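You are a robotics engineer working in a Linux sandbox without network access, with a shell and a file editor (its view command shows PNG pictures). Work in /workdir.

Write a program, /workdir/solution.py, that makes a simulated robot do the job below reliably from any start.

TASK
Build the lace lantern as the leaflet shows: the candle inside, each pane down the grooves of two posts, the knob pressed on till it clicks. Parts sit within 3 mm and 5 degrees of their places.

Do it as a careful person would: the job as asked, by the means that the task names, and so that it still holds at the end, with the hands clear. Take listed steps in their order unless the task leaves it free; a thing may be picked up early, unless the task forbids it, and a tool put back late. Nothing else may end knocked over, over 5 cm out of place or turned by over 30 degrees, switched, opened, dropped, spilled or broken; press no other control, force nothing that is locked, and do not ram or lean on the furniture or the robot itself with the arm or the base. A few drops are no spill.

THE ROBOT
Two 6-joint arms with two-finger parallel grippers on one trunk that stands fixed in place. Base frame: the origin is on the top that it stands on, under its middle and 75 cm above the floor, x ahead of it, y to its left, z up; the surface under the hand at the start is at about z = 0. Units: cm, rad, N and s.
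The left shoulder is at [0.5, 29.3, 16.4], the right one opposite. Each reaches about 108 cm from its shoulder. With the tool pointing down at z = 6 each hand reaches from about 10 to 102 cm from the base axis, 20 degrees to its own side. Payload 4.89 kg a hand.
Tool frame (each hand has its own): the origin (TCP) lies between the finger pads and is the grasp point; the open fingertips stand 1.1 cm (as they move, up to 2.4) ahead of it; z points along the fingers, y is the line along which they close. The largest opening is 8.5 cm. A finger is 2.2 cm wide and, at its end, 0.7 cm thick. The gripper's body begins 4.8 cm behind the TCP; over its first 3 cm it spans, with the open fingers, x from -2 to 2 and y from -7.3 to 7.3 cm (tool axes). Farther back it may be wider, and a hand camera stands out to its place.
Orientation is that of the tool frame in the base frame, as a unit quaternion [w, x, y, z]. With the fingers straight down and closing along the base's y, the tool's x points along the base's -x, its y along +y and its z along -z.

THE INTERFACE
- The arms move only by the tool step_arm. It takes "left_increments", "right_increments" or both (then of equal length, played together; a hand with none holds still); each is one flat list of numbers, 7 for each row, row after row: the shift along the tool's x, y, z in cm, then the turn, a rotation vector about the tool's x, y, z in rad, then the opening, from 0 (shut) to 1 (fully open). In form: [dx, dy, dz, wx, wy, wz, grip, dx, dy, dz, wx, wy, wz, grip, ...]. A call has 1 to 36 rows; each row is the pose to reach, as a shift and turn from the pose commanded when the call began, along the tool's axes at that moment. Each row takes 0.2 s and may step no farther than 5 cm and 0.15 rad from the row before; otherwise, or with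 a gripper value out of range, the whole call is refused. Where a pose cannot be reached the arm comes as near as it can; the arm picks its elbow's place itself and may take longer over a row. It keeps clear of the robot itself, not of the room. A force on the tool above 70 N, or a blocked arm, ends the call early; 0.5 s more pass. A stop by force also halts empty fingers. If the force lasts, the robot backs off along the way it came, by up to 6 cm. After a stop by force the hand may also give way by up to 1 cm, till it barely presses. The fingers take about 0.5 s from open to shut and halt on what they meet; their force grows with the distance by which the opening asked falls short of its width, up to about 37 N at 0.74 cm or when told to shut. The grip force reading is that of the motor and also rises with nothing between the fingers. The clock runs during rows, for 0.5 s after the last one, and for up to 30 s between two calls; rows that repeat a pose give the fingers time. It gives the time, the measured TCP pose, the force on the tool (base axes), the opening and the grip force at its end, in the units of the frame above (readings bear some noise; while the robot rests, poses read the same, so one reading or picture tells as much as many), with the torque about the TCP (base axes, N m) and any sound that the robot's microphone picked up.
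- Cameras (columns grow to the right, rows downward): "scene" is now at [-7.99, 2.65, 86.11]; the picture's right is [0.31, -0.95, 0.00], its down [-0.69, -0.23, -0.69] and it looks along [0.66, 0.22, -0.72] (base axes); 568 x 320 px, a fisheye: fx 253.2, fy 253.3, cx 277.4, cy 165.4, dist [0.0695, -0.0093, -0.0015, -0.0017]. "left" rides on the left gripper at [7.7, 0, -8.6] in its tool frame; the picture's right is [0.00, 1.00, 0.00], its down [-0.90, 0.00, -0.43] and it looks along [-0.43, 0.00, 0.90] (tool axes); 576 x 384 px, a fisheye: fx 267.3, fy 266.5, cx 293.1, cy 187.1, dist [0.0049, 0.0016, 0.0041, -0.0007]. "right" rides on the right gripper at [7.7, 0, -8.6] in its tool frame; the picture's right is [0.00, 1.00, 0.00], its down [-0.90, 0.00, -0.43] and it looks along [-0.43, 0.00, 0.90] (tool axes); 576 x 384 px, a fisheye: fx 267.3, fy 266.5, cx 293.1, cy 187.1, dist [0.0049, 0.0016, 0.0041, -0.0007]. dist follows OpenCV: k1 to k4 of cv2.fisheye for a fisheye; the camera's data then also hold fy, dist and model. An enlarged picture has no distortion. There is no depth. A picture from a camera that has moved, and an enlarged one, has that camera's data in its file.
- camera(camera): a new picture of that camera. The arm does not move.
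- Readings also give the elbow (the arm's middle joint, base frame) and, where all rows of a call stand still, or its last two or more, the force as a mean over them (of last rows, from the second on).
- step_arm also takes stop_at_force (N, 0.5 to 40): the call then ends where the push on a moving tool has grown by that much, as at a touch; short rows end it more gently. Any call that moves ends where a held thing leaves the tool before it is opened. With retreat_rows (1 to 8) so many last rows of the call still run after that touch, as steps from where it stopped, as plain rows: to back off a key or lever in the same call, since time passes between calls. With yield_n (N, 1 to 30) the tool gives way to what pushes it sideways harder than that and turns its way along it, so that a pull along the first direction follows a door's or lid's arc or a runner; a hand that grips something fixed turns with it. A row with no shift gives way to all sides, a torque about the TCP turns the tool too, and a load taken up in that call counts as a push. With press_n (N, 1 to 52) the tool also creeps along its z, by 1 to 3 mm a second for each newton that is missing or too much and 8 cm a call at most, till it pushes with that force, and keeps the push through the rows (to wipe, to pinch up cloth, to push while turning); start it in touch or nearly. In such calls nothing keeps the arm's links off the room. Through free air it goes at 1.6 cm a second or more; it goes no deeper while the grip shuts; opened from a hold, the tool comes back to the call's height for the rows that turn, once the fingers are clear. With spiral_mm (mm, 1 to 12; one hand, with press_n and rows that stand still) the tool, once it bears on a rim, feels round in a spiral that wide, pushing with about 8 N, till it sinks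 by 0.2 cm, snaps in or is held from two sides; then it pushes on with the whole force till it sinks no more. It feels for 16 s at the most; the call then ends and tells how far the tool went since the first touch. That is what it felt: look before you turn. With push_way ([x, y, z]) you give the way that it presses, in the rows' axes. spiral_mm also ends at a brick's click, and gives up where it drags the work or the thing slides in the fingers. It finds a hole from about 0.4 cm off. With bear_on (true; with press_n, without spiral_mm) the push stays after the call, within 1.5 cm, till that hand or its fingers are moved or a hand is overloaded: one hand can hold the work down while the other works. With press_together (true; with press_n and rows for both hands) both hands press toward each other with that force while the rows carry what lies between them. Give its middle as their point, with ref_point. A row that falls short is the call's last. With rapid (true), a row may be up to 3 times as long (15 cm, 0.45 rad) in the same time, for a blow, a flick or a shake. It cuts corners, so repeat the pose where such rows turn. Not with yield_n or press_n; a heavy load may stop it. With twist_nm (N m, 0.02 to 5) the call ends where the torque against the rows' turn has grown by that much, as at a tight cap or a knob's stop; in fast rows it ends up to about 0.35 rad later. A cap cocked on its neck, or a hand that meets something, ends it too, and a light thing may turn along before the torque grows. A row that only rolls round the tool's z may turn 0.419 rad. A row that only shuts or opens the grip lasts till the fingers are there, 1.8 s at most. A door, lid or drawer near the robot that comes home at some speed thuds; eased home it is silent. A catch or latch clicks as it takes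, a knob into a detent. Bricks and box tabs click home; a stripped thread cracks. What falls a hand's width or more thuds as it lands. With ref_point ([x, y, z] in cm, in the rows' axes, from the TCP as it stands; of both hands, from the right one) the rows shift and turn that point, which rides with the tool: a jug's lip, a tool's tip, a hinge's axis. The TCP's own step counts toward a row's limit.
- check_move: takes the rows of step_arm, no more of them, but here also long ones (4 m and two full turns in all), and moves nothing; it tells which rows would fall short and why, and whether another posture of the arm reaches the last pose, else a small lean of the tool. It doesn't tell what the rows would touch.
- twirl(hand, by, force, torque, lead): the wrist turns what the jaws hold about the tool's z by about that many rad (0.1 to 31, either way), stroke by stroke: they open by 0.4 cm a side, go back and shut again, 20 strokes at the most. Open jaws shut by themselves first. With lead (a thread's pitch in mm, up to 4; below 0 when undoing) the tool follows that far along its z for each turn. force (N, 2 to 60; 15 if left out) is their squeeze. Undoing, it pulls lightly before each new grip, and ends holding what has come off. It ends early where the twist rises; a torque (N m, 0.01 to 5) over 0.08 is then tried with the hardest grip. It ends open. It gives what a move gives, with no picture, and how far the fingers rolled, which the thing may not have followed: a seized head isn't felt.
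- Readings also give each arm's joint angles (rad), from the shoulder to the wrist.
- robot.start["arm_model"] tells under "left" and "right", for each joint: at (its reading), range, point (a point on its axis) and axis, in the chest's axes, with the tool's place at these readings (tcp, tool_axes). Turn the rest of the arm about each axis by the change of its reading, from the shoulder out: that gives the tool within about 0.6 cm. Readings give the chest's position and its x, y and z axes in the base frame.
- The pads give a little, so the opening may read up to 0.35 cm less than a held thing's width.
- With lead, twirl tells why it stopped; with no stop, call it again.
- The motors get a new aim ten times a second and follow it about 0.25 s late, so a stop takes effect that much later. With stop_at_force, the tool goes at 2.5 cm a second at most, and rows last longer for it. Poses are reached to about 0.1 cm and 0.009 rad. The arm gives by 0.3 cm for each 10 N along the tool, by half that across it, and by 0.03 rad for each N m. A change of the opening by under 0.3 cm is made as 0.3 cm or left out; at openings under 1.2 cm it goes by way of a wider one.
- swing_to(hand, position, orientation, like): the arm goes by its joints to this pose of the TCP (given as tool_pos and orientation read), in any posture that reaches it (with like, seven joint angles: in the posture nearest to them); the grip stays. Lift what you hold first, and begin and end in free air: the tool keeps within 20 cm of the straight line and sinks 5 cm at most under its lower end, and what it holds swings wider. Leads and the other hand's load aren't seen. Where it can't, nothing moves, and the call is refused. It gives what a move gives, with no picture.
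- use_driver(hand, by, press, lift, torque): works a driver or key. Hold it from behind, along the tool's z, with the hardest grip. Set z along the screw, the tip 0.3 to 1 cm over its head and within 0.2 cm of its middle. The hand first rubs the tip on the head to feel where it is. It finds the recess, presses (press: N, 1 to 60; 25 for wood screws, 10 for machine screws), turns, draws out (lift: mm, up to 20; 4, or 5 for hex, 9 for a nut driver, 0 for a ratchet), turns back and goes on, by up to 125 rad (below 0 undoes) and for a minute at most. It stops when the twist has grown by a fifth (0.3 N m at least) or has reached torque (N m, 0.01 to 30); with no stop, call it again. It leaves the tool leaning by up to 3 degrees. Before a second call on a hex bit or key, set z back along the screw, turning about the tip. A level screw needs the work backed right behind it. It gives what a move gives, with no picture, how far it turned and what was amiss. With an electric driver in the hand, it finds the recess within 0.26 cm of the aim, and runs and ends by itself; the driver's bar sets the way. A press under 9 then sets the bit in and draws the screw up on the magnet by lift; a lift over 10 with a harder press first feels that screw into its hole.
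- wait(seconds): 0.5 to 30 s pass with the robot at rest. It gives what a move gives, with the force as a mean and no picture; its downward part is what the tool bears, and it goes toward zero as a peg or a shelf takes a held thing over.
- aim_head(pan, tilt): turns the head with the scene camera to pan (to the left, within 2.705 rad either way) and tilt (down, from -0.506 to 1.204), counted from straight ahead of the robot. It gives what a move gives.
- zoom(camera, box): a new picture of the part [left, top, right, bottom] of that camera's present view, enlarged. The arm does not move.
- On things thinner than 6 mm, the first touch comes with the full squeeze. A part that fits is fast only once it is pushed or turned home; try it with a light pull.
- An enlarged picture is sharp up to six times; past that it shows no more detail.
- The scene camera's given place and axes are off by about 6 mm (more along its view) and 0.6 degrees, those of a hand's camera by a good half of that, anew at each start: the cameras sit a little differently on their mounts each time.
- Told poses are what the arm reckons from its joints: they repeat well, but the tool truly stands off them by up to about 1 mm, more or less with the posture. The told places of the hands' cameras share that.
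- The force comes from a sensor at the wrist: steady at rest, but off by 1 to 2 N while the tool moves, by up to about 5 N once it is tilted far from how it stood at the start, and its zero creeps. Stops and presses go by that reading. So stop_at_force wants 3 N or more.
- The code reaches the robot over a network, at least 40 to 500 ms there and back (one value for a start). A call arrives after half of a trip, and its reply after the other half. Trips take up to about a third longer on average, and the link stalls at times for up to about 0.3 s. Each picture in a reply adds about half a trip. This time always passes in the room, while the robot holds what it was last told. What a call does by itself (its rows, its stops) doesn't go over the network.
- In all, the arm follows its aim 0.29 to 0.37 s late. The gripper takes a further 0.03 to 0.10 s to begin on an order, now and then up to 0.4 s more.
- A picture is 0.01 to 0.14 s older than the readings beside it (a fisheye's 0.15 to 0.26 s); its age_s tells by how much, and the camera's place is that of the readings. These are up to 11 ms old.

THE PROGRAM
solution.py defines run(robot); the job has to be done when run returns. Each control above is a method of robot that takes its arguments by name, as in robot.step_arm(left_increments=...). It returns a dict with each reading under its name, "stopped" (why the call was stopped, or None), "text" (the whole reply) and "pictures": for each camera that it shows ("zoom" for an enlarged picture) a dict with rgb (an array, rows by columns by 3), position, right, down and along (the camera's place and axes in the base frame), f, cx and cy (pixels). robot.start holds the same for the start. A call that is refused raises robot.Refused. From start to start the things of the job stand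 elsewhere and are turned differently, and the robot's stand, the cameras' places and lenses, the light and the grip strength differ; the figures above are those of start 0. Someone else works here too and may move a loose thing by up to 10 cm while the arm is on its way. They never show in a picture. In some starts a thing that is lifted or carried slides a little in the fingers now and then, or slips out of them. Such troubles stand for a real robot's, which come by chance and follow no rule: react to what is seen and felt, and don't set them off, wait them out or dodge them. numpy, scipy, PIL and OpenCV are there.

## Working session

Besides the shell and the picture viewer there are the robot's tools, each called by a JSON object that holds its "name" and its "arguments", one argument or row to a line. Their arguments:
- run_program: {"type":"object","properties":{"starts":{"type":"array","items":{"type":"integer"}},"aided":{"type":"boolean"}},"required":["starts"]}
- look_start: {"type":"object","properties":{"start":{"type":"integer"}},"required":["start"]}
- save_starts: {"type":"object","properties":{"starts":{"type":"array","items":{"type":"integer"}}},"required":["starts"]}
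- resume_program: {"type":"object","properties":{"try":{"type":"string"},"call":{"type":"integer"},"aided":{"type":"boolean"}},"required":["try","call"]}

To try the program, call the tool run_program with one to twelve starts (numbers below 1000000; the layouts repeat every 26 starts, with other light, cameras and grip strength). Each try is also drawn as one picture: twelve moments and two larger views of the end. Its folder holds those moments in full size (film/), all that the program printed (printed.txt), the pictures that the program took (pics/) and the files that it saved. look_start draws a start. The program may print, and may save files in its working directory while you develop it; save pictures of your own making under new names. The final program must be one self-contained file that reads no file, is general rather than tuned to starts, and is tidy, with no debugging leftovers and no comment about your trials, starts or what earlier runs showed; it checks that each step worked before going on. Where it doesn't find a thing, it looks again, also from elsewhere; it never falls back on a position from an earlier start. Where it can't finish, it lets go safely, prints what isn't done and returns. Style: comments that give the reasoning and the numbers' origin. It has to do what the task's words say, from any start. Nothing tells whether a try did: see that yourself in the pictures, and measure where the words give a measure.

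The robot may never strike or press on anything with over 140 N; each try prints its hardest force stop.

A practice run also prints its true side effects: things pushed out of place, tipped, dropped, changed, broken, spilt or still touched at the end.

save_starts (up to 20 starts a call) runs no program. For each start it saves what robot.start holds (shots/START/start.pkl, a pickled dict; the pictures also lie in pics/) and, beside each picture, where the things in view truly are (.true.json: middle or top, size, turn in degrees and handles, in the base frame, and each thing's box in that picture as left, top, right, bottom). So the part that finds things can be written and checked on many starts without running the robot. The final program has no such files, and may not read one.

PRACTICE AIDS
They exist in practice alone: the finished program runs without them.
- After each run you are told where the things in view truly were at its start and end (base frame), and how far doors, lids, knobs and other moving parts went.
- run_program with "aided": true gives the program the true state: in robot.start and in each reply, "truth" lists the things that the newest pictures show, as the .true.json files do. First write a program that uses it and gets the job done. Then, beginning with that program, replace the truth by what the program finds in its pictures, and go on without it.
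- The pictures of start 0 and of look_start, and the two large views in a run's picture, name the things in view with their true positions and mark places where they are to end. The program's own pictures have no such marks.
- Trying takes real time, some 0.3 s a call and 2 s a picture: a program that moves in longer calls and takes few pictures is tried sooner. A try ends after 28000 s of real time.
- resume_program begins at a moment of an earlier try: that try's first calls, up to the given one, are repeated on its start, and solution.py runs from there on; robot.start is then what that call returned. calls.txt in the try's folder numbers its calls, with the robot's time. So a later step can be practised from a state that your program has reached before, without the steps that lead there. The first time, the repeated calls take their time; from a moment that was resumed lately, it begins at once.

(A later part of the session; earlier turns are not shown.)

```bash
cd /workdir/dev; cat p3_parts.py p4_reach.py
```

```text
# --------------------------------------------------------------------------
# The kit. Sizes are in cm, measured in enlarged pictures of the parts. Each
# part's frame has its origin in the middle of its underside, with z up.
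# --------------------------------------------------------------------------

PITCH = 5.2             # sockets, panes and frame holes lie this far from the lantern's axis
BASE_TOP = 2.2
POST_TOP = 14.2         # over the table, with the post in its socket


def circle(radius, z, count=12):
    angles = 2 * np.pi * (np.arange(count) + 0.5) / count
    return np.c_[radius * np.cos(angles), radius * np.sin(angles), np.full(count, z)]


def base_shape():
    shape = Shape()
    shape.loop(square(7.5, BASE_TOP), 0.5)
    for x, y, _ in square(PITCH, 0):
        shape.loop(square(0.615, BASE_TOP - 0.11, x, y), 0.4)       # throat, under the chamfer
    shape.solids.append(Solid.box([-7.5, -7.5, 0], [7.5, 7.5, BASE_TOP - 0.12]))
    return shape


def cup_shape():
    shape = Shape()
    shape.ring(2.4, 1.7, 48)
    shape.ring(2.1, 1.7, 16)
    shape.ring(2.4, 0.0, 24)
    shape.barrel(2.4, 0.0, 2.4, 1.7, 3)
    return shape


def candle_shape():
    shape = Shape()
    shape.ring(1.9, 4.4, 40)
    shape.ring(1.9, 0.0, 24)
    shape.barrel(1.9, 0.0, 1.9, 4.4, 8)
    shape.barrel(0.45, 5.1, 0.08, 6.4, 3)                           # the flame
    return shape


def post_shape():
    """The grooves face +x and +y: 0.4 wide, 0.5 deep, flaring to 0.77 at the top."""
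    shape = Shape()
    half, mouth, floor, foot, top = 0.9, 0.385, 0.4, 1.5, 13.5
    outline = [(-half, -half), (half, -half), (half, -mouth), (floor, -mouth), (floor, mouth), (half, mouth),
               (half, half), (mouth, half), (mouth, floor), (-mouth, floor), (-mouth, half), (-half, half)]
    shape.loop(np.array([(x, y, top) for x, y in outline]), 0.2)
    shape.loop(square(half, foot), 0.4)
    for corner in square(half, foot):
        shape.line(corner, corner + (top - foot) * UP, 1.0)
    for side in (-0.2, 0.2):
        shape.line((half, side, foot), (half, side, top - 0.7), 1.5)
        shape.line((side, half, foot), (side, half, top - 0.7), 1.5)
    shape.solids += [Solid.box([-half, -half, foot], [half, half, top]), Solid.taper(8, 0.37, top, 0.25, 14.6)]
    return shape


def pane_shape():
    shape = Shape()
    half, thick, top, bevel = 4.75, 0.15, 11.95, 0.35
    for y in (-thick, thick):
        shape.line((bevel - half, y, top), (half - bevel, y, top), 0.45)
        for x in (-half, half):
            shape.line((x, y, bevel), (x, y, top - bevel), 1.0)
    for side in (-1, 1):
        for x, z in ((half - bevel, top), (half, top - bevel), (half, bevel)):
            shape.line((side * x, -thick, z), (side * x, thick, z), 0.1)
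    shape.solids += [Solid.box([-half, -thick, bevel], [half, thick, top - bevel]),
                     Solid.box([bevel - half, -thick, 0], [half - bevel, thick, top])]
    return shape


def frame_shape():
    shape = Shape()
    shape.loop(square(6.5, 1.2), 0.6)
    shape.loop(square(3.9, 1.2), 0.6)
    shape.loop(square(6.5, 0.0), 1.5)
    for quarter in range(4):
        turned = level(0, 0, 0, quarter * QUARTER)
        shape.ring(0.62, 1.2, 6, *carry(turned, (PITCH, PITCH, 0))[:2])
        shape.solids.append(Solid.box([3.9, -6.5, 0], [6.5, 6.5, 1.2]).moved(turned))
    return shape


def roof_shape():
    """A plug 0.9 tall under the eaves fits the frame's window; the collar carries the knob's pin."""
    shape = Shape()
    shape.loop(square(6.0, 1.3), 0.5)
    shape.loop(square(6.0, 0.9), 1.5)
    for eave, ridge in zip(square(6.0, 1.3), square(1.6, 4.1)):
        shape.line(eave, ridge, 1.2)
    shape.ring(1.3, 6.0, 20)
    shape.barrel(1.3, 4.1, 1.3, 6.0, 3)
    shape.barrel(0.3, 6.0, 0.3, 6.8, 2)
    shape.solids += [Solid.taper(4, 6.0, 0.9, 6.0, 1.3), Solid.taper(4, 6.0, 1.3, 1.6, 4.1)]
    return shape


def knob_shape():
    shape = Shape()
    shape.ring(1.38, 2.6, 36)
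    shape.ring(1.38, 1.4, 36)
    shape.ring(0.8, 0.0, 12)
    shape.barrel(1.38, 1.4, 1.38, 2.6, 4)
    shape.barrel(1.38, 2.6, 0.53, 3.13, 2)
    shape.barrel(0.8, 0.0, 0.8, 1.4, 3)
    return shape


def board_shape():
    shape = Shape()
    shape.loop(square(6.0, 2.2), 1.0)
    for x, y, _ in square(3.0, 0):
        shape.loop(square(0.615, 2.09, x, y), 0.4)
    shape.solids.append(Solid.box([-6, -6, 0], [6, 6, 2.08]))
    return shape


RACK_SLOTS = (-6.75, -2.25, 2.25, 6.75)


def rack_shape():
    shape = Shape()
    shape.loop(square(1, 3.0) * (4, 9, 1), 1.0)
    for y, side in itertools.product(RACK_SLOTS, (-0.2, 0.2)):
        shape.line((-4, y + side, 3), (4, y + side, 3), 1.6)
    shape.solids.append(Solid.box([-4, -9, 0], [4, 9, 3]))
    return shape


def pads_shape():
    """The finger pads as the hand's camera sees them at the full opening, in the tool frame."""
    shape = Shape()
    half, rubber, tip, root = 4.26, 0.16, 1.04, -2.71
    for side in (-1, 1):
        shape.line((1.097, side * (half + rubber), tip - 0.5), (1.097, side * (half + rubber), root), 0.15)
        shape.line((-1.097, side * half, tip - 0.5), (-1.097, side * half, root), 0.15)
        shape.line((-0.7, side * half, tip), (0.7, side * half, tip), 0.1)
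        shape.line((1.097, side * (half + rubber), root), (1.097, side * (half + 0.67), root), 0.06)
        shape.line((-1.097, side * half, root), (-1.097, side * (half + 0.25), root), 0.06)
    return shape


LEAFLET_FACE = pose((0, -9.8, 0.5), (np.radians(60), 0, 0))         # an A3 sheet leaning back on a stand


def leaflet_shape():
    shape = Shape()
    shape.loop(carry(LEAFLET_FACE, [(-21, 0, 0), (21, 0, 0), (21, 30, 0), (-21, 30, 0)]), 1.2)
    shape.solids.append(Solid.box([-21, 0, -0.3], [21, 30, 0]).moved(LEAFLET_FACE))
    return shape


def block(low, high, T=np.eye(4)):
    """A box for clearance checks: its middle's pose and its half sizes."""
    low, high = np.asarray(low, float), np.asarray(high, float)
    return T @ pose((low + high) / 2), (high - low) / 2


def column(half, z0, z1):
    return block((-half, -half, z0), (half, half, z1))


class Kind:
    """What is known of one kind of thing.

    colour: its colour class; period: the yaw after which it looks the same (0 if round);
    skin: points on it that show that colour; halo: points just off it, which don't;
    blocks: boxes around it; holds: the kind and the poses of the parts that stand in it."""

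    def __init__(self, name, shape, colour, period, skin, halo, blocks, holds=(None, ())):
        self.name, self.shape, self.colour, self.period = name, shape, colour, period
        self.skin, self.halo = np.reshape(skin, (-1, 3)), np.reshape(halo, (-1, 3))
        self.blocks, self.holds = blocks, holds
        # Points at most 2.5 cm apart that fill its boxes.
        self.points = np.vstack([carry(T, list(itertools.product(*(np.linspace(-h, h, 2 + int(h / 1.25)) for h in half))))
                                 for T, half in blocks])
        self.height = self.points[:, 2].max()


class Piece:
    """One thing on the table. While it stands in a `holder` (the board, the rack or the lantern's base),
    `place` is its proper pose in that holder's frame."""

    def __init__(self, kind, T):
        self.kind, self.T = kind, T
        self.holder = self.place = None
        self.astray = False         # it has left the fingers or its place, and T no longer holds

    def seat(self, holder, place):
        self.holder, self.place, self.T = holder, place, holder.T @ place

    def built_in(self):
        return self.holder is not None and self.holder.kind is BASE

    def middle(self):
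        return carry(self.T, self.kind.height / 2 * UP)

    def solids(self):
        return [solid.moved(self.T) for solid in self.kind.shape.solids]

    def blocks(self):
        return [(self.T @ T, half) for T, half in self.kind.blocks]

    def points(self):
        return carry(self.T, self.kind.points)


BASE = Kind("base", base_shape(), "pale", QUARTER,
            np.vstack([circle(4.0, 2.2, 8), square(6.7, 2.2), circle(6.7, 2.2, 12)]),
            np.vstack([circle(11.5, 2.2), square(9, 2.2)]), [column(7.5, 0, 2.2)])
CUP = Kind("cup", cup_shape(), "gold", 0, np.vstack([circle(2.1, 1.7), circle(1, 1, 4)]), circle(3.9, 1.0),
           [column(2.4, 0, 1.7)])
CANDLE = Kind("candle", candle_shape(), "pale", 0, np.vstack([circle(1.4, 4.4, 8), circle(1.2, 2, 6)]),
              circle(3.8, 2.5), [column(1.9, 0, 4.4), column(0.5, 4.4, 6.4)])
POST = Kind("post", post_shape(), "mint", QUARTER, [(0, 0, z) for z in (4, 6.5, 9, 11.5)], [],
            [column(0.9, 1.5, 13.5), column(0.6, 0, 14.65)])
PANE = Kind("pane", pane_shape(), "red", np.pi,
            [(x, 0, z) for x in (-4.2, 0, 4.2) for z in (10.6, 11.5)] + [(-4.2, 0, 6), (4.2, 0, 6)], [],
            [block((-4.75, -0.15, 0), (4.75, 0.15, 11.95))])
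FRAME = Kind("frame", frame_shape(), "mint", QUARTER,
             [carry(level(0, 0, 0, k * QUARTER), [(5.2, y, 1.2) for y in (-3.6, -1.2, 1.2, 3.6)]) for k in range(4)],
             np.vstack([circle(2.5, 1.2, 6), circle(10, 1.2, 8)]),
             [block((3.9, -6.5, 0), (6.5, 6.5, 1.2), level(0, 0, 0, k * QUARTER)) for k in range(4)])
ROOF = Kind("roof", roof_shape(), "pale", QUARTER,
            np.vstack([circle(3.0, 3.0, 6), circle(5.2, 1.7, 8), square(5.2, 1.7)]),
            np.vstack([circle(9.5, 1.3), square(7.2, 1.3)]),
            [column(6.0, 0, 2.0), column(4.9, 0, 3.0), column(3.3, 0, 3.6), column(2.4, 0, 4.1),
             column(1.3, 0, 6.0), column(0.3, 0, 7.0)])
KNOB = Kind("knob", knob_shape(), "gold", 0, np.vstack([circle(1.0, 2.2, 8), circle(0.4, 2.8, 3)]), circle(2.8, 1.8),
            [column(0.8, 0, 1.4), column(1.4, 1.4, 3.13)])
BOARD = Kind("post board", board_shape(), "mint", QUARTER, [], [(0, 0, 7), *circle(7.5, 7, 8)],
             [column(6, 0, 2.2)], (POST, [level(x, y, 0.7) for x, y, _ in square(3, 0)]))
RACK = Kind("pane rack", rack_shape(), "red", np.pi, [], square(1, 11.5) * (6.5, 8, 1),
            [block((-4, -9, 0), (4, 9, 3))], (PANE, [level(0, y, 0.6) for y in RACK_SLOTS]))
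PADS = Kind("finger pads", pads_shape(), None, 0, [], [], [block((-1.1, -5, -2.7), (1.1, 5, 1.1))])
LEAFLET = Kind("leaflet", leaflet_shape(), "pale", 2 * np.pi,
               carry(LEAFLET_FACE, [(x, y, 0) for x in (-19, -9, 0, 9, 19) for y in (2, 10, 26)]),
               [(x, -13, 0) for x in (-18, -9, 0, 9, 18)] + [(-24, -8, 0), (24, -8, 0)],
               [block((-21, 0, -4), (21, 30, 0), LEAFLET_FACE), block((-21, 2, 0), (21, 10, 22))])


# --------------------------------------------------------------------------
# Reach and clearance. The controller doesn't keep the arms off the room, so
# every move is first tried on this model. Lengths follow the robot's arm_model.
# --------------------------------------------------------------------------

UPPER_ARM, FOREARM, WRIST, HAND = 42.5, 39.2, 10.0, 24.2
SHOULDER_IN, ELBOW_IN, WRIST_IN = 13.8, 0.7, 13.4       # sideways offsets, toward the trunk
SHOULDER_SWEEP = 21.8                                   # the shoulder's cap circles this far out
# The joints' ranges less a reserve, and short of the stretched elbow and the folded wrist.
JOINT_LOW = np.array([-2.9, -1.0, 0.3, -1.1, 0.35, -2.95])
JOINT_HIGH = np.array([2.9, 1.9, 2.8, 4.7, 2.79, 2.95])
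LINK_RADII = np.array([6.0, 5.5, 6.0, 4.3, 4.3, 4.3, 4.3])
LINK_SPHERES = (4, 8, 4, 9, 4, 3, 5)
FULL_OPENING = 8.52
LINK_MARGIN = 1.2       # covers the links' estimated thickness and a first sighting's error
SELF_MARGIN = 3.2       # as much as check_move wants between the open hand and its own arm
TRAVEL_MARGIN = 2.0     # the hand lags its aim at speed and cuts corners by about 1 cm


def fingertip(width):
    """How far the tips stand ahead of the TCP: they swing on links 5.7 cm long."""
    return 2.4 - 5.7 * (1 - np.sqrt(1 - (width / 11.4 - 0.1) ** 2))


def hand_spheres(*widths):
    """Rows of x, y, z, radius in the tool frame: the camera, then pads and finger links at these openings."""
    spheres = [(7.7, 0, -10.0, 2.8), (4.5, 0, -12.0, 2.8)]
    for width, side in itertools.product(widths, (-1, 1)):
        tip, half = fingertip(width), width / 2
        spheres += [(x, side * (half + radius), tip - back, radius)
                    for x in (-0.65, 0.65) for back, radius in ((0.45, 0.45), (1.7, 0.5), (3.0, 0.65))]
        spheres += [(0, side * (half + 1.6), tip - 5.2, 1.7), (0, side * (4.2 + 0.15 * width), -7.0, 2.1)]
    return np.array(spheres)


class Boxes:
    """Obstacles: boxes, each with a pose, half sizes and a rounding radius."""

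    def __init__(self, blocks):
        self.axes = np.hstack([b[0][:3, :3] for b in blocks]).astype(np.float32)
        self.middles = np.concatenate([b[0][:3, 3] @ b[0][:3, :3] for b in blocks]).astype(np.float32)
        self.halves = np.concatenate([b[1] for b in blocks]).astype(np.float32)
        self.roundings = np.array([b[2] if len(b) > 2 else 0 for b in blocks], np.float32)

    def distances(self, points):
        outside = np.abs(points.reshape(-1, 3).astype(np.float32) @ self.axes - self.middles) - self.halves
        outside = np.maximum(outside, 0) ** 2
        distances = np.sqrt(outside[:, 0::3] + outside[:, 1::3] + outside[:, 2::3]) - self.roundings
        return distances.reshape(points.shape[:-1] + (-1,))


def rod(start, end, radius):
    along = unit(end - start)
    across = unit(np.cross(along, np.eye(3)[np.abs(along).argmin()]))
    T = pose((start + end) / 2)
    T[:3, :3] = np.column_stack([across, np.cross(along, across), along])
    return T, np.array([0, 0, np.linalg.norm(end - start) / 2]), radius


def between(T0, T1, count):
    """Poses on the straight way from one pose to another, both included."""
    turn, shift = turn_of(inverse(T0) @ T1), T1[:3, 3] - T0[:3, 3]
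    return np.array([shifted(T0 @ pose(turn=share * turn), share * shift) for share in np.linspace(0, 1, count)])


class Linkage:
    """One arm's six joints, in the posture that it starts in: elbow up, hand below the wrist."""

    def __init__(self, side, root):
        self.side, self.root = side, np.asarray(root, float)
        self.foot = rod(self.root * (1, 1, 0), self.root + UP, 7.0)

    def plane(self, heading):
        cos, sin = np.cos(heading), np.sin(heading)
        return np.stack([cos, sin, 0 * cos], -1), self.side * np.stack([-sin, cos, 0 * cos], -1)

    def joints(self, poses):
        """Joint rows for tool poses, or None if one is out of reach."""
        poses = np.reshape(poses, (-1, 4, 4))
        x, z = poses[:, :3, 0], poses[:, :3, 2]
        wrist = poses[:, :3, 3] - HAND * z - self.root
        radius = np.hypot(wrist[:, 0], wrist[:, 1])
        if radius.min() < WRIST_IN:
            return None
        heading = np.arctan2(wrist[:, 1], wrist[:, 0]) - self.side * np.arcsin(WRIST_IN / radius)
        ahead, inward = self.plane(heading)
        link = unit(self.side * np.cross(z, inward))
        out, up = np.sum((wrist - WRIST * link) * ahead, 1), wrist[:, 2] - WRIST * link[:, 2]
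        elbow = np.arccos(np.clip((out ** 2 + up ** 2 - UPPER_ARM ** 2 - FOREARM ** 2) / (2 * UPPER_ARM * FOREARM), -1, 1))
        lean = np.arctan2(out, up) - np.arctan2(FOREARM * np.sin(elbow), UPPER_ARM + FOREARM * np.cos(elbow))
        dip = np.arctan2(-link[:, 2], np.sum(link * ahead, 1))
        roll = self.side * np.arctan2(np.sum(np.cross(x, link) * z, 1), -np.sum(link * x, 1))
        q = np.column_stack([wrap(self.side * heading), lean, elbow, lean + elbow - dip,
                             np.arccos(np.clip(np.sum(z * inward, 1), -1, 1)), roll])
        return q if self.sound(q) and np.abs(np.diff(q, axis=0)).max(initial=0) < 1.5 else None

    @staticmethod
    def sound(q):
        """Whether joint rows keep within their ranges and the wrist well ahead of the shoulder's axis:
        over that axis, the controller may flip the arm into another posture."""
        _, lean, elbow, pitch = np.reshape(q, (-1, 6)).T[:4]
        ahead = UPPER_ARM * np.sin(lean) + FOREARM * np.sin(lean + elbow) + WRIST * np.cos(lean + elbow - pitch)
        return np.all((q >= JOINT_LOW) & (q <= JOINT_HIGH)) and ahead.min() > 10

    def chain(self, q):
        """Tool poses for joint rows, and the two ends of each link."""
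        turn, lean, elbow, pitch, swivel, roll = np.reshape(q, (-1, 6)).T[:, :, None]
        ahead, inward = self.plane(self.side * turn[:, 0])
        knee = self.root + UPPER_ARM * (np.sin(lean) * ahead + np.cos(lean) * UP)
        cuff = knee + FOREARM * (np.sin(lean + elbow) * ahead + np.cos(lean + elbow) * UP)
        dip = lean + elbow - pitch
        link = np.cos(dip) * ahead - np.sin(dip) * UP
        z = np.cos(swivel) * inward - np.sin(swivel) * (np.sin(dip) * ahead + np.cos(dip) * UP)
        x = -np.cos(roll) * link - self.side * np.sin(roll) * np.cross(z, link)
        wrist = cuff + WRIST_IN * inward + WRIST * link
        poses = np.tile(np.eye(4), (len(z), 1, 1))
        poses[:, :3] = np.stack([x, np.cross(z, x), z, wrist + HAND * z], -1)
        cap = (SHOULDER_SWEEP - LINK_RADII[0]) * inward
        links = [(self.root + 0 * cap, self.root + cap), (self.root + SHOULDER_IN * inward, knee + SHOULDER_IN * inward),
                 (knee + cap, knee), (knee + ELBOW_IN * inward, cuff + ELBOW_IN * inward),
                 (cuff - inward, cuff + WRIST_IN * inward), (wrist - (WRIST + 2.5) * link, wrist),
                 (wrist - 3 * z, wrist + (HAND - 10) * z)]
        return poses, np.array(links)

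    def spheres(self, q, hand):
        """Middles (for each joint row) and radii of the spheres that fill the links and `hand`."""
        poses, links = self.chain(q)
        middles = [start[:, None] + np.linspace(0, 1, count)[:, None] * (end - start)[:, None]
                   for (start, end), count in zip(links, LINK_SPHERES)]
        middles.append(hand[:, :3] @ poses[:, :3, :3].transpose(0, 2, 1) + poses[:, None, :3, 3])
        return np.concatenate(middles, 1), np.r_[np.repeat(LINK_RADII, LINK_SPHERES), hand[:, 3]]

    def blocks(self, q):
        """The arm as an obstacle."""
        (T,), links = self.chain(q)
        return ([rod(start[0], end[0], radius) for (start, end), radius in zip(links, LINK_RADII)] +
                [block((-2, -7.3, -8), (2, 7.3, 2.4), T), block((0, -2.8, -14), (10.5, 2.8, -7), T)])


class Clearance:
    """How an arm fits among obstacles, with its hand opened to `widths` and the points `load` in it."""

    def __init__(self, linkage, blocks, widths, margin, load=np.zeros((0, 3))):
        self.linkage, self.boxes, self.foot = linkage, Boxes(blocks), Boxes([linkage.foot])
        real = np.vstack([hand_spheres(*widths), np.c_[load, np.zeros(len(load))]])
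        # The controller reckons with wide open fingers, so their spheres follow; they only count against the arm.
        self.hand = np.vstack([real, hand_spheres(FULL_OPENING)[2:]])
        self.bulky = sum(LINK_SPHERES) + 2                          # links and camera, before the fingers
        self.wanted = np.r_[np.full(self.bulky, max(LINK_MARGIN, margin - 0.5)), np.full(len(real) - 2, margin),
                            np.full(len(self.hand) - len(real), -99)]

    def spare(self, q):
        """For each joint row, the room beyond the margin between each sphere and each obstacle."""
        middles, radii = self.linkage.spheres(q, self.hand)
        room = self.boxes.distances(middles) - (radii + self.wanted)[:, None]
        # From the last link on, the arm can also meet its own foot, shoulder and upper arm.
        inner, outer = sum(LINK_SPHERES[:2]), sum(LINK_SPHERES[:-1])
        own = np.linalg.norm(middles[:, outer:, None] - middles[:, None, :inner], axis=3) - radii[:inner]
        own = np.concatenate([own, self.foot.distances(middles[:, outer:])], 2).min(2) - radii[outer:] - SELF_MARGIN
        return np.dstack([room, np.pad(own, ((0, 0), (outer, 0)), constant_values=99)])

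    def rating(self, poses):
        """What it costs to work at these poses, and their joint rows: tight spots and joints near their ends count."""
        q = self.linkage.joints(poses)
        if q is None:
            return np.inf, None
        spare = self.spare(q).min(axis=(0, 2))
        room = spare[:self.bulky].min()
        if spare[self.bulky:].min() < 0 or room < -0.6:
            return np.inf, None
        strain = np.maximum(0.3 - np.minimum(q - JOINT_LOW, JOINT_HIGH - q).min(0), 0).sum()
        return max(2 - room, 0) ** 2 + 6 * strain, q

    def route(self, start, goal, detours=60):
        """Legs of joint rows from one posture to another, or None.

        Where either end is closer to a thing than the margin, the way may be just as close to it."""
        allowed = np.minimum(self.spare(np.array([start, goal])).min(0), 0) - 0.1

        def clear(leg):
            return leg is not None and self.linkage.sound(leg[1:] if len(leg) > 1 else leg) and np.all(self.spare(leg) >= allowed)

        def swing(q0, q1):
            return np.linspace(q0, q1, 2 + int(np.abs(q1 - q0) @ (25, 20, 15, 8, 8, 4)))

        def rise(q, height):
            (T,), _ = self.linkage.chain(q)
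            climb = height - T[2, 3]
            return q[None] if climb < 0.5 else self.linkage.joints(between(T, shifted(T, climb * UP), 2 + int(climb / 2)))

        ends = []
        for height in (0, 14, 20, 26, 31, 36, 42, 48):
            first, last = rise(start, height), rise(goal, height)
            if clear(first) and clear(last):
                ends.append((first, last))
                if clear(swing(first[-1], last[-1])):
                    return [first, swing(first[-1], last[-1]), last[::-1]]
        chance = np.random.default_rng(0)
        for attempt in range(detours if ends else 0):
            first, last = ends[chance.integers(len(ends))]
            # A stop somewhere between the ends, with the hand drawn in or raised.
            via = first[-1] + chance.uniform(-0.2, 1.2, 6) * (last[-1] - first[-1])
            bend = chance.uniform(-0.6, 0.3), chance.uniform(-0.5, 0.5)
            via = np.clip(via + (0, bend[0], bend[1], sum(bend), 0, 0), JOINT_LOW, JOINT_HIGH)
            if clear(via[None]) and clear(swing(first[-1], via)) and clear(swing(via, last[-1])):
                return [first, swing(first[-1], via), swing(via, last[-1]), last[::-1]]
        return None
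```

```bash
cd /workdir/dev; cat p5_find.py
```

```text
# --------------------------------------------------------------------------
# Finding things in pictures
# --------------------------------------------------------------------------

def screens_of(pieces):
    return [solid for piece in pieces for solid in piece.solids()]


def move_together(pieces, motion):
    for piece in pieces:
        piece.T = motion @ piece.T


def ladder(reach, step):
    count = int(np.ceil(reach / step - 0.3))
    return np.arange(-count, count + 1) * step


def comb(pieces, view, frame, reach, step, around):
    """Motions from a grid along and about the axes of `frame`: those that lay the pieces on the most edges."""
    points = np.vstack([piece.points() for piece in pieces])
    blur = max(0.55 * step * view.pixels_per_cm(points.mean(0)), 0.5)
    soft = cv2.GaussianBlur(view.smooth, (0, 0), blur)
    gx, gy = (cv2.Sobel(soft, cv2.CV_32F, *order) * (np.hypot(blur, 0.8) / 8) for order in ((1, 0), (0, 1)))
    # Edge direction as a doubled angle; a step of 15 grey levels gets half of the full vote.
    field = np.dstack([np.sum(gx * gx - gy * gy, 2), np.sum(2 * gx * gy, 2)])
    field /= np.sum(gx * gx + gy * gy, 2, keepdims=True) + 100

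    local = carry(inverse(frame), points)
    levers = [np.linalg.norm(np.delete(local, axis, 1), axis=1).max() for axis in range(3)]
    shifts = np.array(list(itertools.product(*(ladder(r, step) for r in reach[:3]))))
    grid, scores = [], []
    for turn in itertools.product(*(ladder(r, 1.4 * step / lever) for r, lever in zip(reach[3:], levers))):
        motion = frame @ pose(turn=turn) @ inverse(frame)
        screens = [solid.moved(motion) for solid in screens_of(pieces)]
        world, along = [], []
        for piece in pieces:
            own = [solid for other, solid in zip([p for p in pieces for _ in p.kind.shape.solids], screens)
                   if other is not piece]
            shown, _, ways, _ = outline(view, piece.kind.shape, motion @ piece.T, around + own)
            world.append(carry(motion @ piece.T, shown))
            along.append(ways)
        thin = 1 + sum(map(len, world)) // 200
        world, along = np.vstack(world)[::thin], np.vstack(along)[::thin]
        wanted = np.c_[along[:, 1] ** 2 - along[:, 0] ** 2, -2 * along[:, 0] * along[:, 1]]
        votes = sample(field, view.project(world + (shifts @ frame[:3, :3].T)[:, None]))
        scores.append(np.sum(votes * wanted, axis=(1, 2)) / (len(world) + 10))
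        grid.append(np.c_[shifts, np.tile(turn, (len(shifts), 1))])
    grid, scores = np.vstack(grid), np.concatenate(scores)
    # A coarse grid can rank wrongly, as where a row of panes also fits one slot farther on.
    peaks, least = [], 0.7 * scores.max()
    while not peaks or len(peaks) < 3 and step > 0.2 and scores.max() > max(least, 0):
        peaks.append(grid[scores.argmax()])
        scores[np.linalg.norm((grid - peaks[-1]) * (1, 1, 1, *levers), axis=1) < 3 * step] = -np.inf
    return peaks


def matches_of(pieces, view, reach, around):
    return [Match(view, piece.kind.shape, piece.T, reach, around + screens_of(p for p in pieces if p is not piece))
            for piece in pieces]


def locate(pieces, view, frame, reach, others=(), slack=None):
    """Moves the pieces, as one body, to where the picture shows them; returns how well they fit there.

    They may be off by `reach` (three shifts and three turns in the axes of `frame`). The fine fit
    also frees what `slack` gives a width."""
    around, reach = screens_of(others), np.asarray(reach, float)
    slack = reach if slack is None else np.maximum(reach, slack)
    first = [piece.T for piece in pieces]

    def place(x):
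        for piece, T in zip(pieces, first):
            piece.T = frame @ pose(x[:3], x[3:]) @ inverse(frame) @ T
        return [piece.T for piece in pieces]

    scale = view.pixels_per_cm(np.mean([piece.points().mean(0) for piece in pieces], 0))
    step = np.clip(reach[:2].max() / 7, max(0.1, 1.2 / scale), 1.0)
    coarse, fine = max(0.7 * step * scale, 1.0), np.hypot(0.7, 0.02 * scale)
    results = []
    for x in comb(pieces, view, frame, reach, step, around):
        for spread in np.geomspace(coarse, fine, 2 + int(np.log2(coarse / fine + 0.5))):
            place(x)
            x, _ = settle(matches_of(pieces, view, 2 * spread + 1.5, around), place, x, slack, spread, 4)
        results.append((agreement(pieces, view, around), x))
    fit, x = max(results, key=lambda result: result[0])
    place(x)
    return fit


def agreement(pieces, view, around):
    """From 0 to 1: the share of the pieces' edges that the picture shows, less if little is in view."""
    spread = np.hypot(1.5, 0.05 * view.pixels_per_cm(pieces[0].points().mean(0)))
    matches = matches_of(pieces, view, 2 * spread, around)
    weights = np.concatenate([m.misfit(piece.T, spread)[1] for m, piece in zip(matches, pieces)])
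    return weights.sum() / (len(weights) + 3) * enough(len(weights), [m.share for m in matches])


def enough(count, shares):
    """1 where so many edge points, or such shares of them, are enough to judge by; less where they aren't."""
    return min(1, max(2.5 * np.mean(shares), count / 120))


def exposure(pieces, view, around):
    """From 0 to 1: whether enough of the pieces is in view. The picture itself isn't looked at."""
    outlines = [outline(view, piece.kind.shape, piece.T, around + screens_of(p for p in pieces if p is not piece))
                for piece in pieces]
    return enough(sum(len(points) for points, *_ in outlines), [share for *_, share in outlines])


def follow_up(pieces, view, frame, reaches, others, play):
    """Like locate, for pieces that most likely lie within `play` of where they were. Few edges in view
    can fit in more than one way, so a pose from each wider one of `reaches` has to fit clearly better."""
    first = [piece.T for piece in pieces]
    best, poses = -1, first
    for reach in [np.zeros(6), *reaches]:
        for piece, T in zip(pieces, first):
            piece.T = T
        fit = locate(pieces, view, frame, reach, others, play)
        if fit > best + 0.06:
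            best, poses = fit, [piece.T for piece in pieces]
    for piece, T in zip(pieces, poses):
        piece.T = T
    return best


def locate_standing(group, view, reach, others):
    """Like locate, for a thing on the table, with the parts that stand in it, within `reach` cm."""
    holder, *parts = group
    for part in parts:
        part.seat(holder, part.place)
    turn = min(reach / 10, 0.3) if holder.kind.period else 0
    fit = locate(group, view, holder.T, (reach, reach, 0, 0, 0, turn), others, (0, 0, 0.1, 0, 0, 0))
    if holder.kind.holds[0] and fit > 0.2:
        # Stored parts lean by up to 3 degrees, each its own way, which misleads a fit of the whole.
        locate([holder], view, holder.T, (0.4, 0.7, 0, 0, 0, 0.02), [*others, *parts])
        for part in parts:
            part.seat(holder, part.place)
            locate_stored(part, view, [*others, *(piece for piece in group if piece is not part)])
        fit = agreement(group, view, screens_of(others))
    return fit


def locate_stored(part, view, others):
    """Measures a post in the board or a pane in the rack, above all its top."""
    reach = (0.4, 0.6, 0, 0.06, 0, 0) if part.kind is PANE else (0.4, 0.4, 0, 0, 0, 0)
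    return locate([part], view, shifted(part.T, 10 * UP), reach, others, (0, 0, 0.1, 0.01, 0.004, 0.03))


def locate_edge_on(pane, view, frame):
    """Moves a pane in the hand within its plane, the x and z of `frame`, to where the picture shows it.

    The hand's camera sees it as a red stripe, whose two ends are corners. Those leave one way free, so the
    least shift and swing win; sliding down (z) is what panes mostly do."""
    warm, cold, _ = view.tints()
    redness = np.clip((warm + cold) / 0.4, 0, 1)        # a pane has about 0.55, wood and white paper 0
    eye = carry(inverse(pane.T), view.eye)
    side = np.sign(eye[0])
    ends = np.array([(4.75 * side, 0, 0.35) if abs(eye[0]) > 5.2 else (4.55 * side, 0, 11.8), (-4.45 * side, 0, 11.93)])
    steps = np.array([-0.55, -0.35, -0.18, -0.06, 0.06, 0.18, 0.35, 0.55])
    probes = carry(inverse(frame) @ pane.T, ends[:, None] + np.sign(ends[:, None, :1]) * steps[:, None] * (1, 0, 0))
    grid = np.array(list(itertools.product(ladder(0.6, 0.1), np.arange(-3.6, 1, 0.06), ladder(0.4, 0.008))))
    x, z, swing = grid.T[..., None, None]
    cos, sin = np.cos(swing), np.sin(swing)
    moved = np.stack([x + cos * probes[..., 0] + sin * probes[..., 2], probes[..., 1] + 0 * x,
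                      z - sin * probes[..., 0] + cos * probes[..., 2]], -1)
    world = carry(frame, moved)
    drops = sample(redness, view.project(world)) @ (-np.sign(steps) / 4)
    shown = view.shows(world[:, :, -2].reshape(-1, 3)).reshape(drops.shape)
    scores = np.where(shown, drops, 0.25).sum(1) - np.abs(grid) @ (0.25, 0.04, 1.6)
    x, z, swing = grid[scores.argmax()]
    pane.T = frame @ pose((x, 0, z), (0, swing, 0)) @ inverse(frame) @ pane.T


def coloured(pieces, view, others):
    """The share of the pieces' skin in view that has their colour, less that share of the halo round them."""
    kind = pieces[0].kind
    mask, screens = view.colour(kind.colour).astype(np.float32), screens_of(others)
    skin = np.vstack([carry(piece.T, piece.kind.skin) for piece in pieces if piece.kind.colour == kind.colour])
    shares = []
    for points in (skin, carry(pieces[0].T, kind.halo)):
        points = points[view.shows(points, screens)]
        shares.append(sample(mask, view.project(points)).sum() / (len(points) + 1))
    return shares[0] - shares[1]


def stock(kind, T):
    """A new piece, followed by the parts that stand in it if it is a holder."""
    pieces = [Piece(kind, T)]
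    for place in kind.holds[1]:
        pieces.append(Piece(kind.holds[0], T))
        pieces[-1].seat(pieces[0], place)
    return pieces


CELL = 0.5
TABLE = np.stack(np.meshgrid(np.arange(-24, 100, CELL), np.arange(-90, 104, CELL), [0.0], indexing="ij"), -1)[:, :, 0]


def uncovered(view, pieces):
    """The pixels whose line of sight reaches the table past the robot and the known pieces."""
    pixels = np.stack(np.meshgrid(*(np.arange(1, size, 3.0) for size in view.size)), -1)
    free = view.shows(view.on_plane(pixels.reshape(-1, 2), 0), screens_of(pieces), 0.4).reshape(pixels.shape[:2])
    free = cv2.resize(free.astype(np.float32), tuple(map(int, view.size)), interpolation=cv2.INTER_NEAREST)
    return np.pad(free[1:-1, 1:-1], 1)


def hunches(pieces, view, free, area):
    """Poses on the table, best first, at which the first of a group of pieces would explain the colours:
    its own colour on its skin (up to 1 point) and bare wood round it (up to 0.6)."""
    kind, origin = pieces[0].kind, inverse(pieces[0].T)
    skin = np.vstack([carry(origin @ piece.T, piece.kind.skin) for piece in pieces if piece.kind.colour == kind.colour])
    terms = []
    for points, colour, weight in ((skin, kind.colour, 1.0), (kind.halo, "wood", 0.6)):
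        mask = view.colour(colour).astype(np.float32)
        # Posts and panes are only a few pixels wide, and their fringes take on a mixed colour.
        votes = (2 * (cv2.dilate(mask, np.ones((3, 3))) if kind.holds[0] and colour != "wood" else mask) - 1) * free
        heights = points[:, 2].round(1)
        layers = {z: sample(votes, view.project(TABLE + z * UP)) * np.float32(weight / len(points)) for z in set(heights)}
        terms += [(point / CELL, layers[z]) for point, z in zip(points, heights)]
    radius = np.hypot(skin[:, 0], skin[:, 1]).max()
    period = kind.period if len(pieces) == 1 + len(kind.holds[1]) else 2 * np.pi
    best, best_yaw = np.full(area.shape, -1, np.float32), np.zeros(area.shape)
    for yaw in np.arange(0, period, min(0.12, 1.6 / radius)) if period else [0.0]:
        turn = level(0, 0, 0, yaw)[:2, :3]
        score = sum(np.roll(layer, -np.rint(turn @ point).astype(int), (0, 1)) for point, layer in terms)
        best_yaw[score > best] = yaw
        best = np.maximum(best, score)
    best = cv2.GaussianBlur(best, (0, 0), 0.8) * area
    found = []
    while best.max() > 0.6 and len(found) < 3:
        cell = np.unravel_index(best.argmax(), best.shape)
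        found.append(level(*TABLE[cell], best_yaw[cell]))
        best[np.linalg.norm(TABLE - TABLE[cell], axis=2) < max(4, radius)] = 0
    return found


def table_colour(view):
    """The table top's log ratios of red and of blue to green: it is the commonest brown before the robot."""
    points = TABLE[::4, ::4].reshape(-1, 3)
    points = points[np.linalg.norm(points - (30, 0, 0), axis=1) < 70]
    log = np.log(sample(view.smooth, view.project(points[view.shows(points)])) + 4)
    ratios = log[:, [0, 2]] - log[:, [1]]
    brown = np.all(np.abs(ratios - (0.32, -0.29)) < 0.14, axis=1)
    return np.median(ratios[brown], axis=0) if brown.sum() > 20 else np.array([0.3, -0.27])


def table_corner(wood):
    """The pose of the table's far right corner, where the walls meet: x points ahead along the right
    wall. It is the corner that takes in the most cells seen as wood (above 0) and the fewest seen as
    something else; those count less, as things on the table aren't wood either."""
    points, votes = TABLE[::2, ::2].reshape(-1, 3), np.clip(wood[::2, ::2].ravel(), -0.15, 1)
    best = -np.inf, None
    for yaw in np.radians(np.arange(-40, 41)):
        local = points @ level(0, 0, 0, yaw)[:3, :3]
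        total = np.histogram2d(local[:, 0], -local[:, 1], np.arange(-160, 161), weights=votes)[0].cumsum(0).cumsum(1)
        ahead, right = np.unravel_index(total.argmax(), total.shape)
        if total.max() > best[0]:
            best = total.max(), level(0, 0, 0, yaw) @ pose((ahead - 159, 159 - right, 0))
    return best[1]
```

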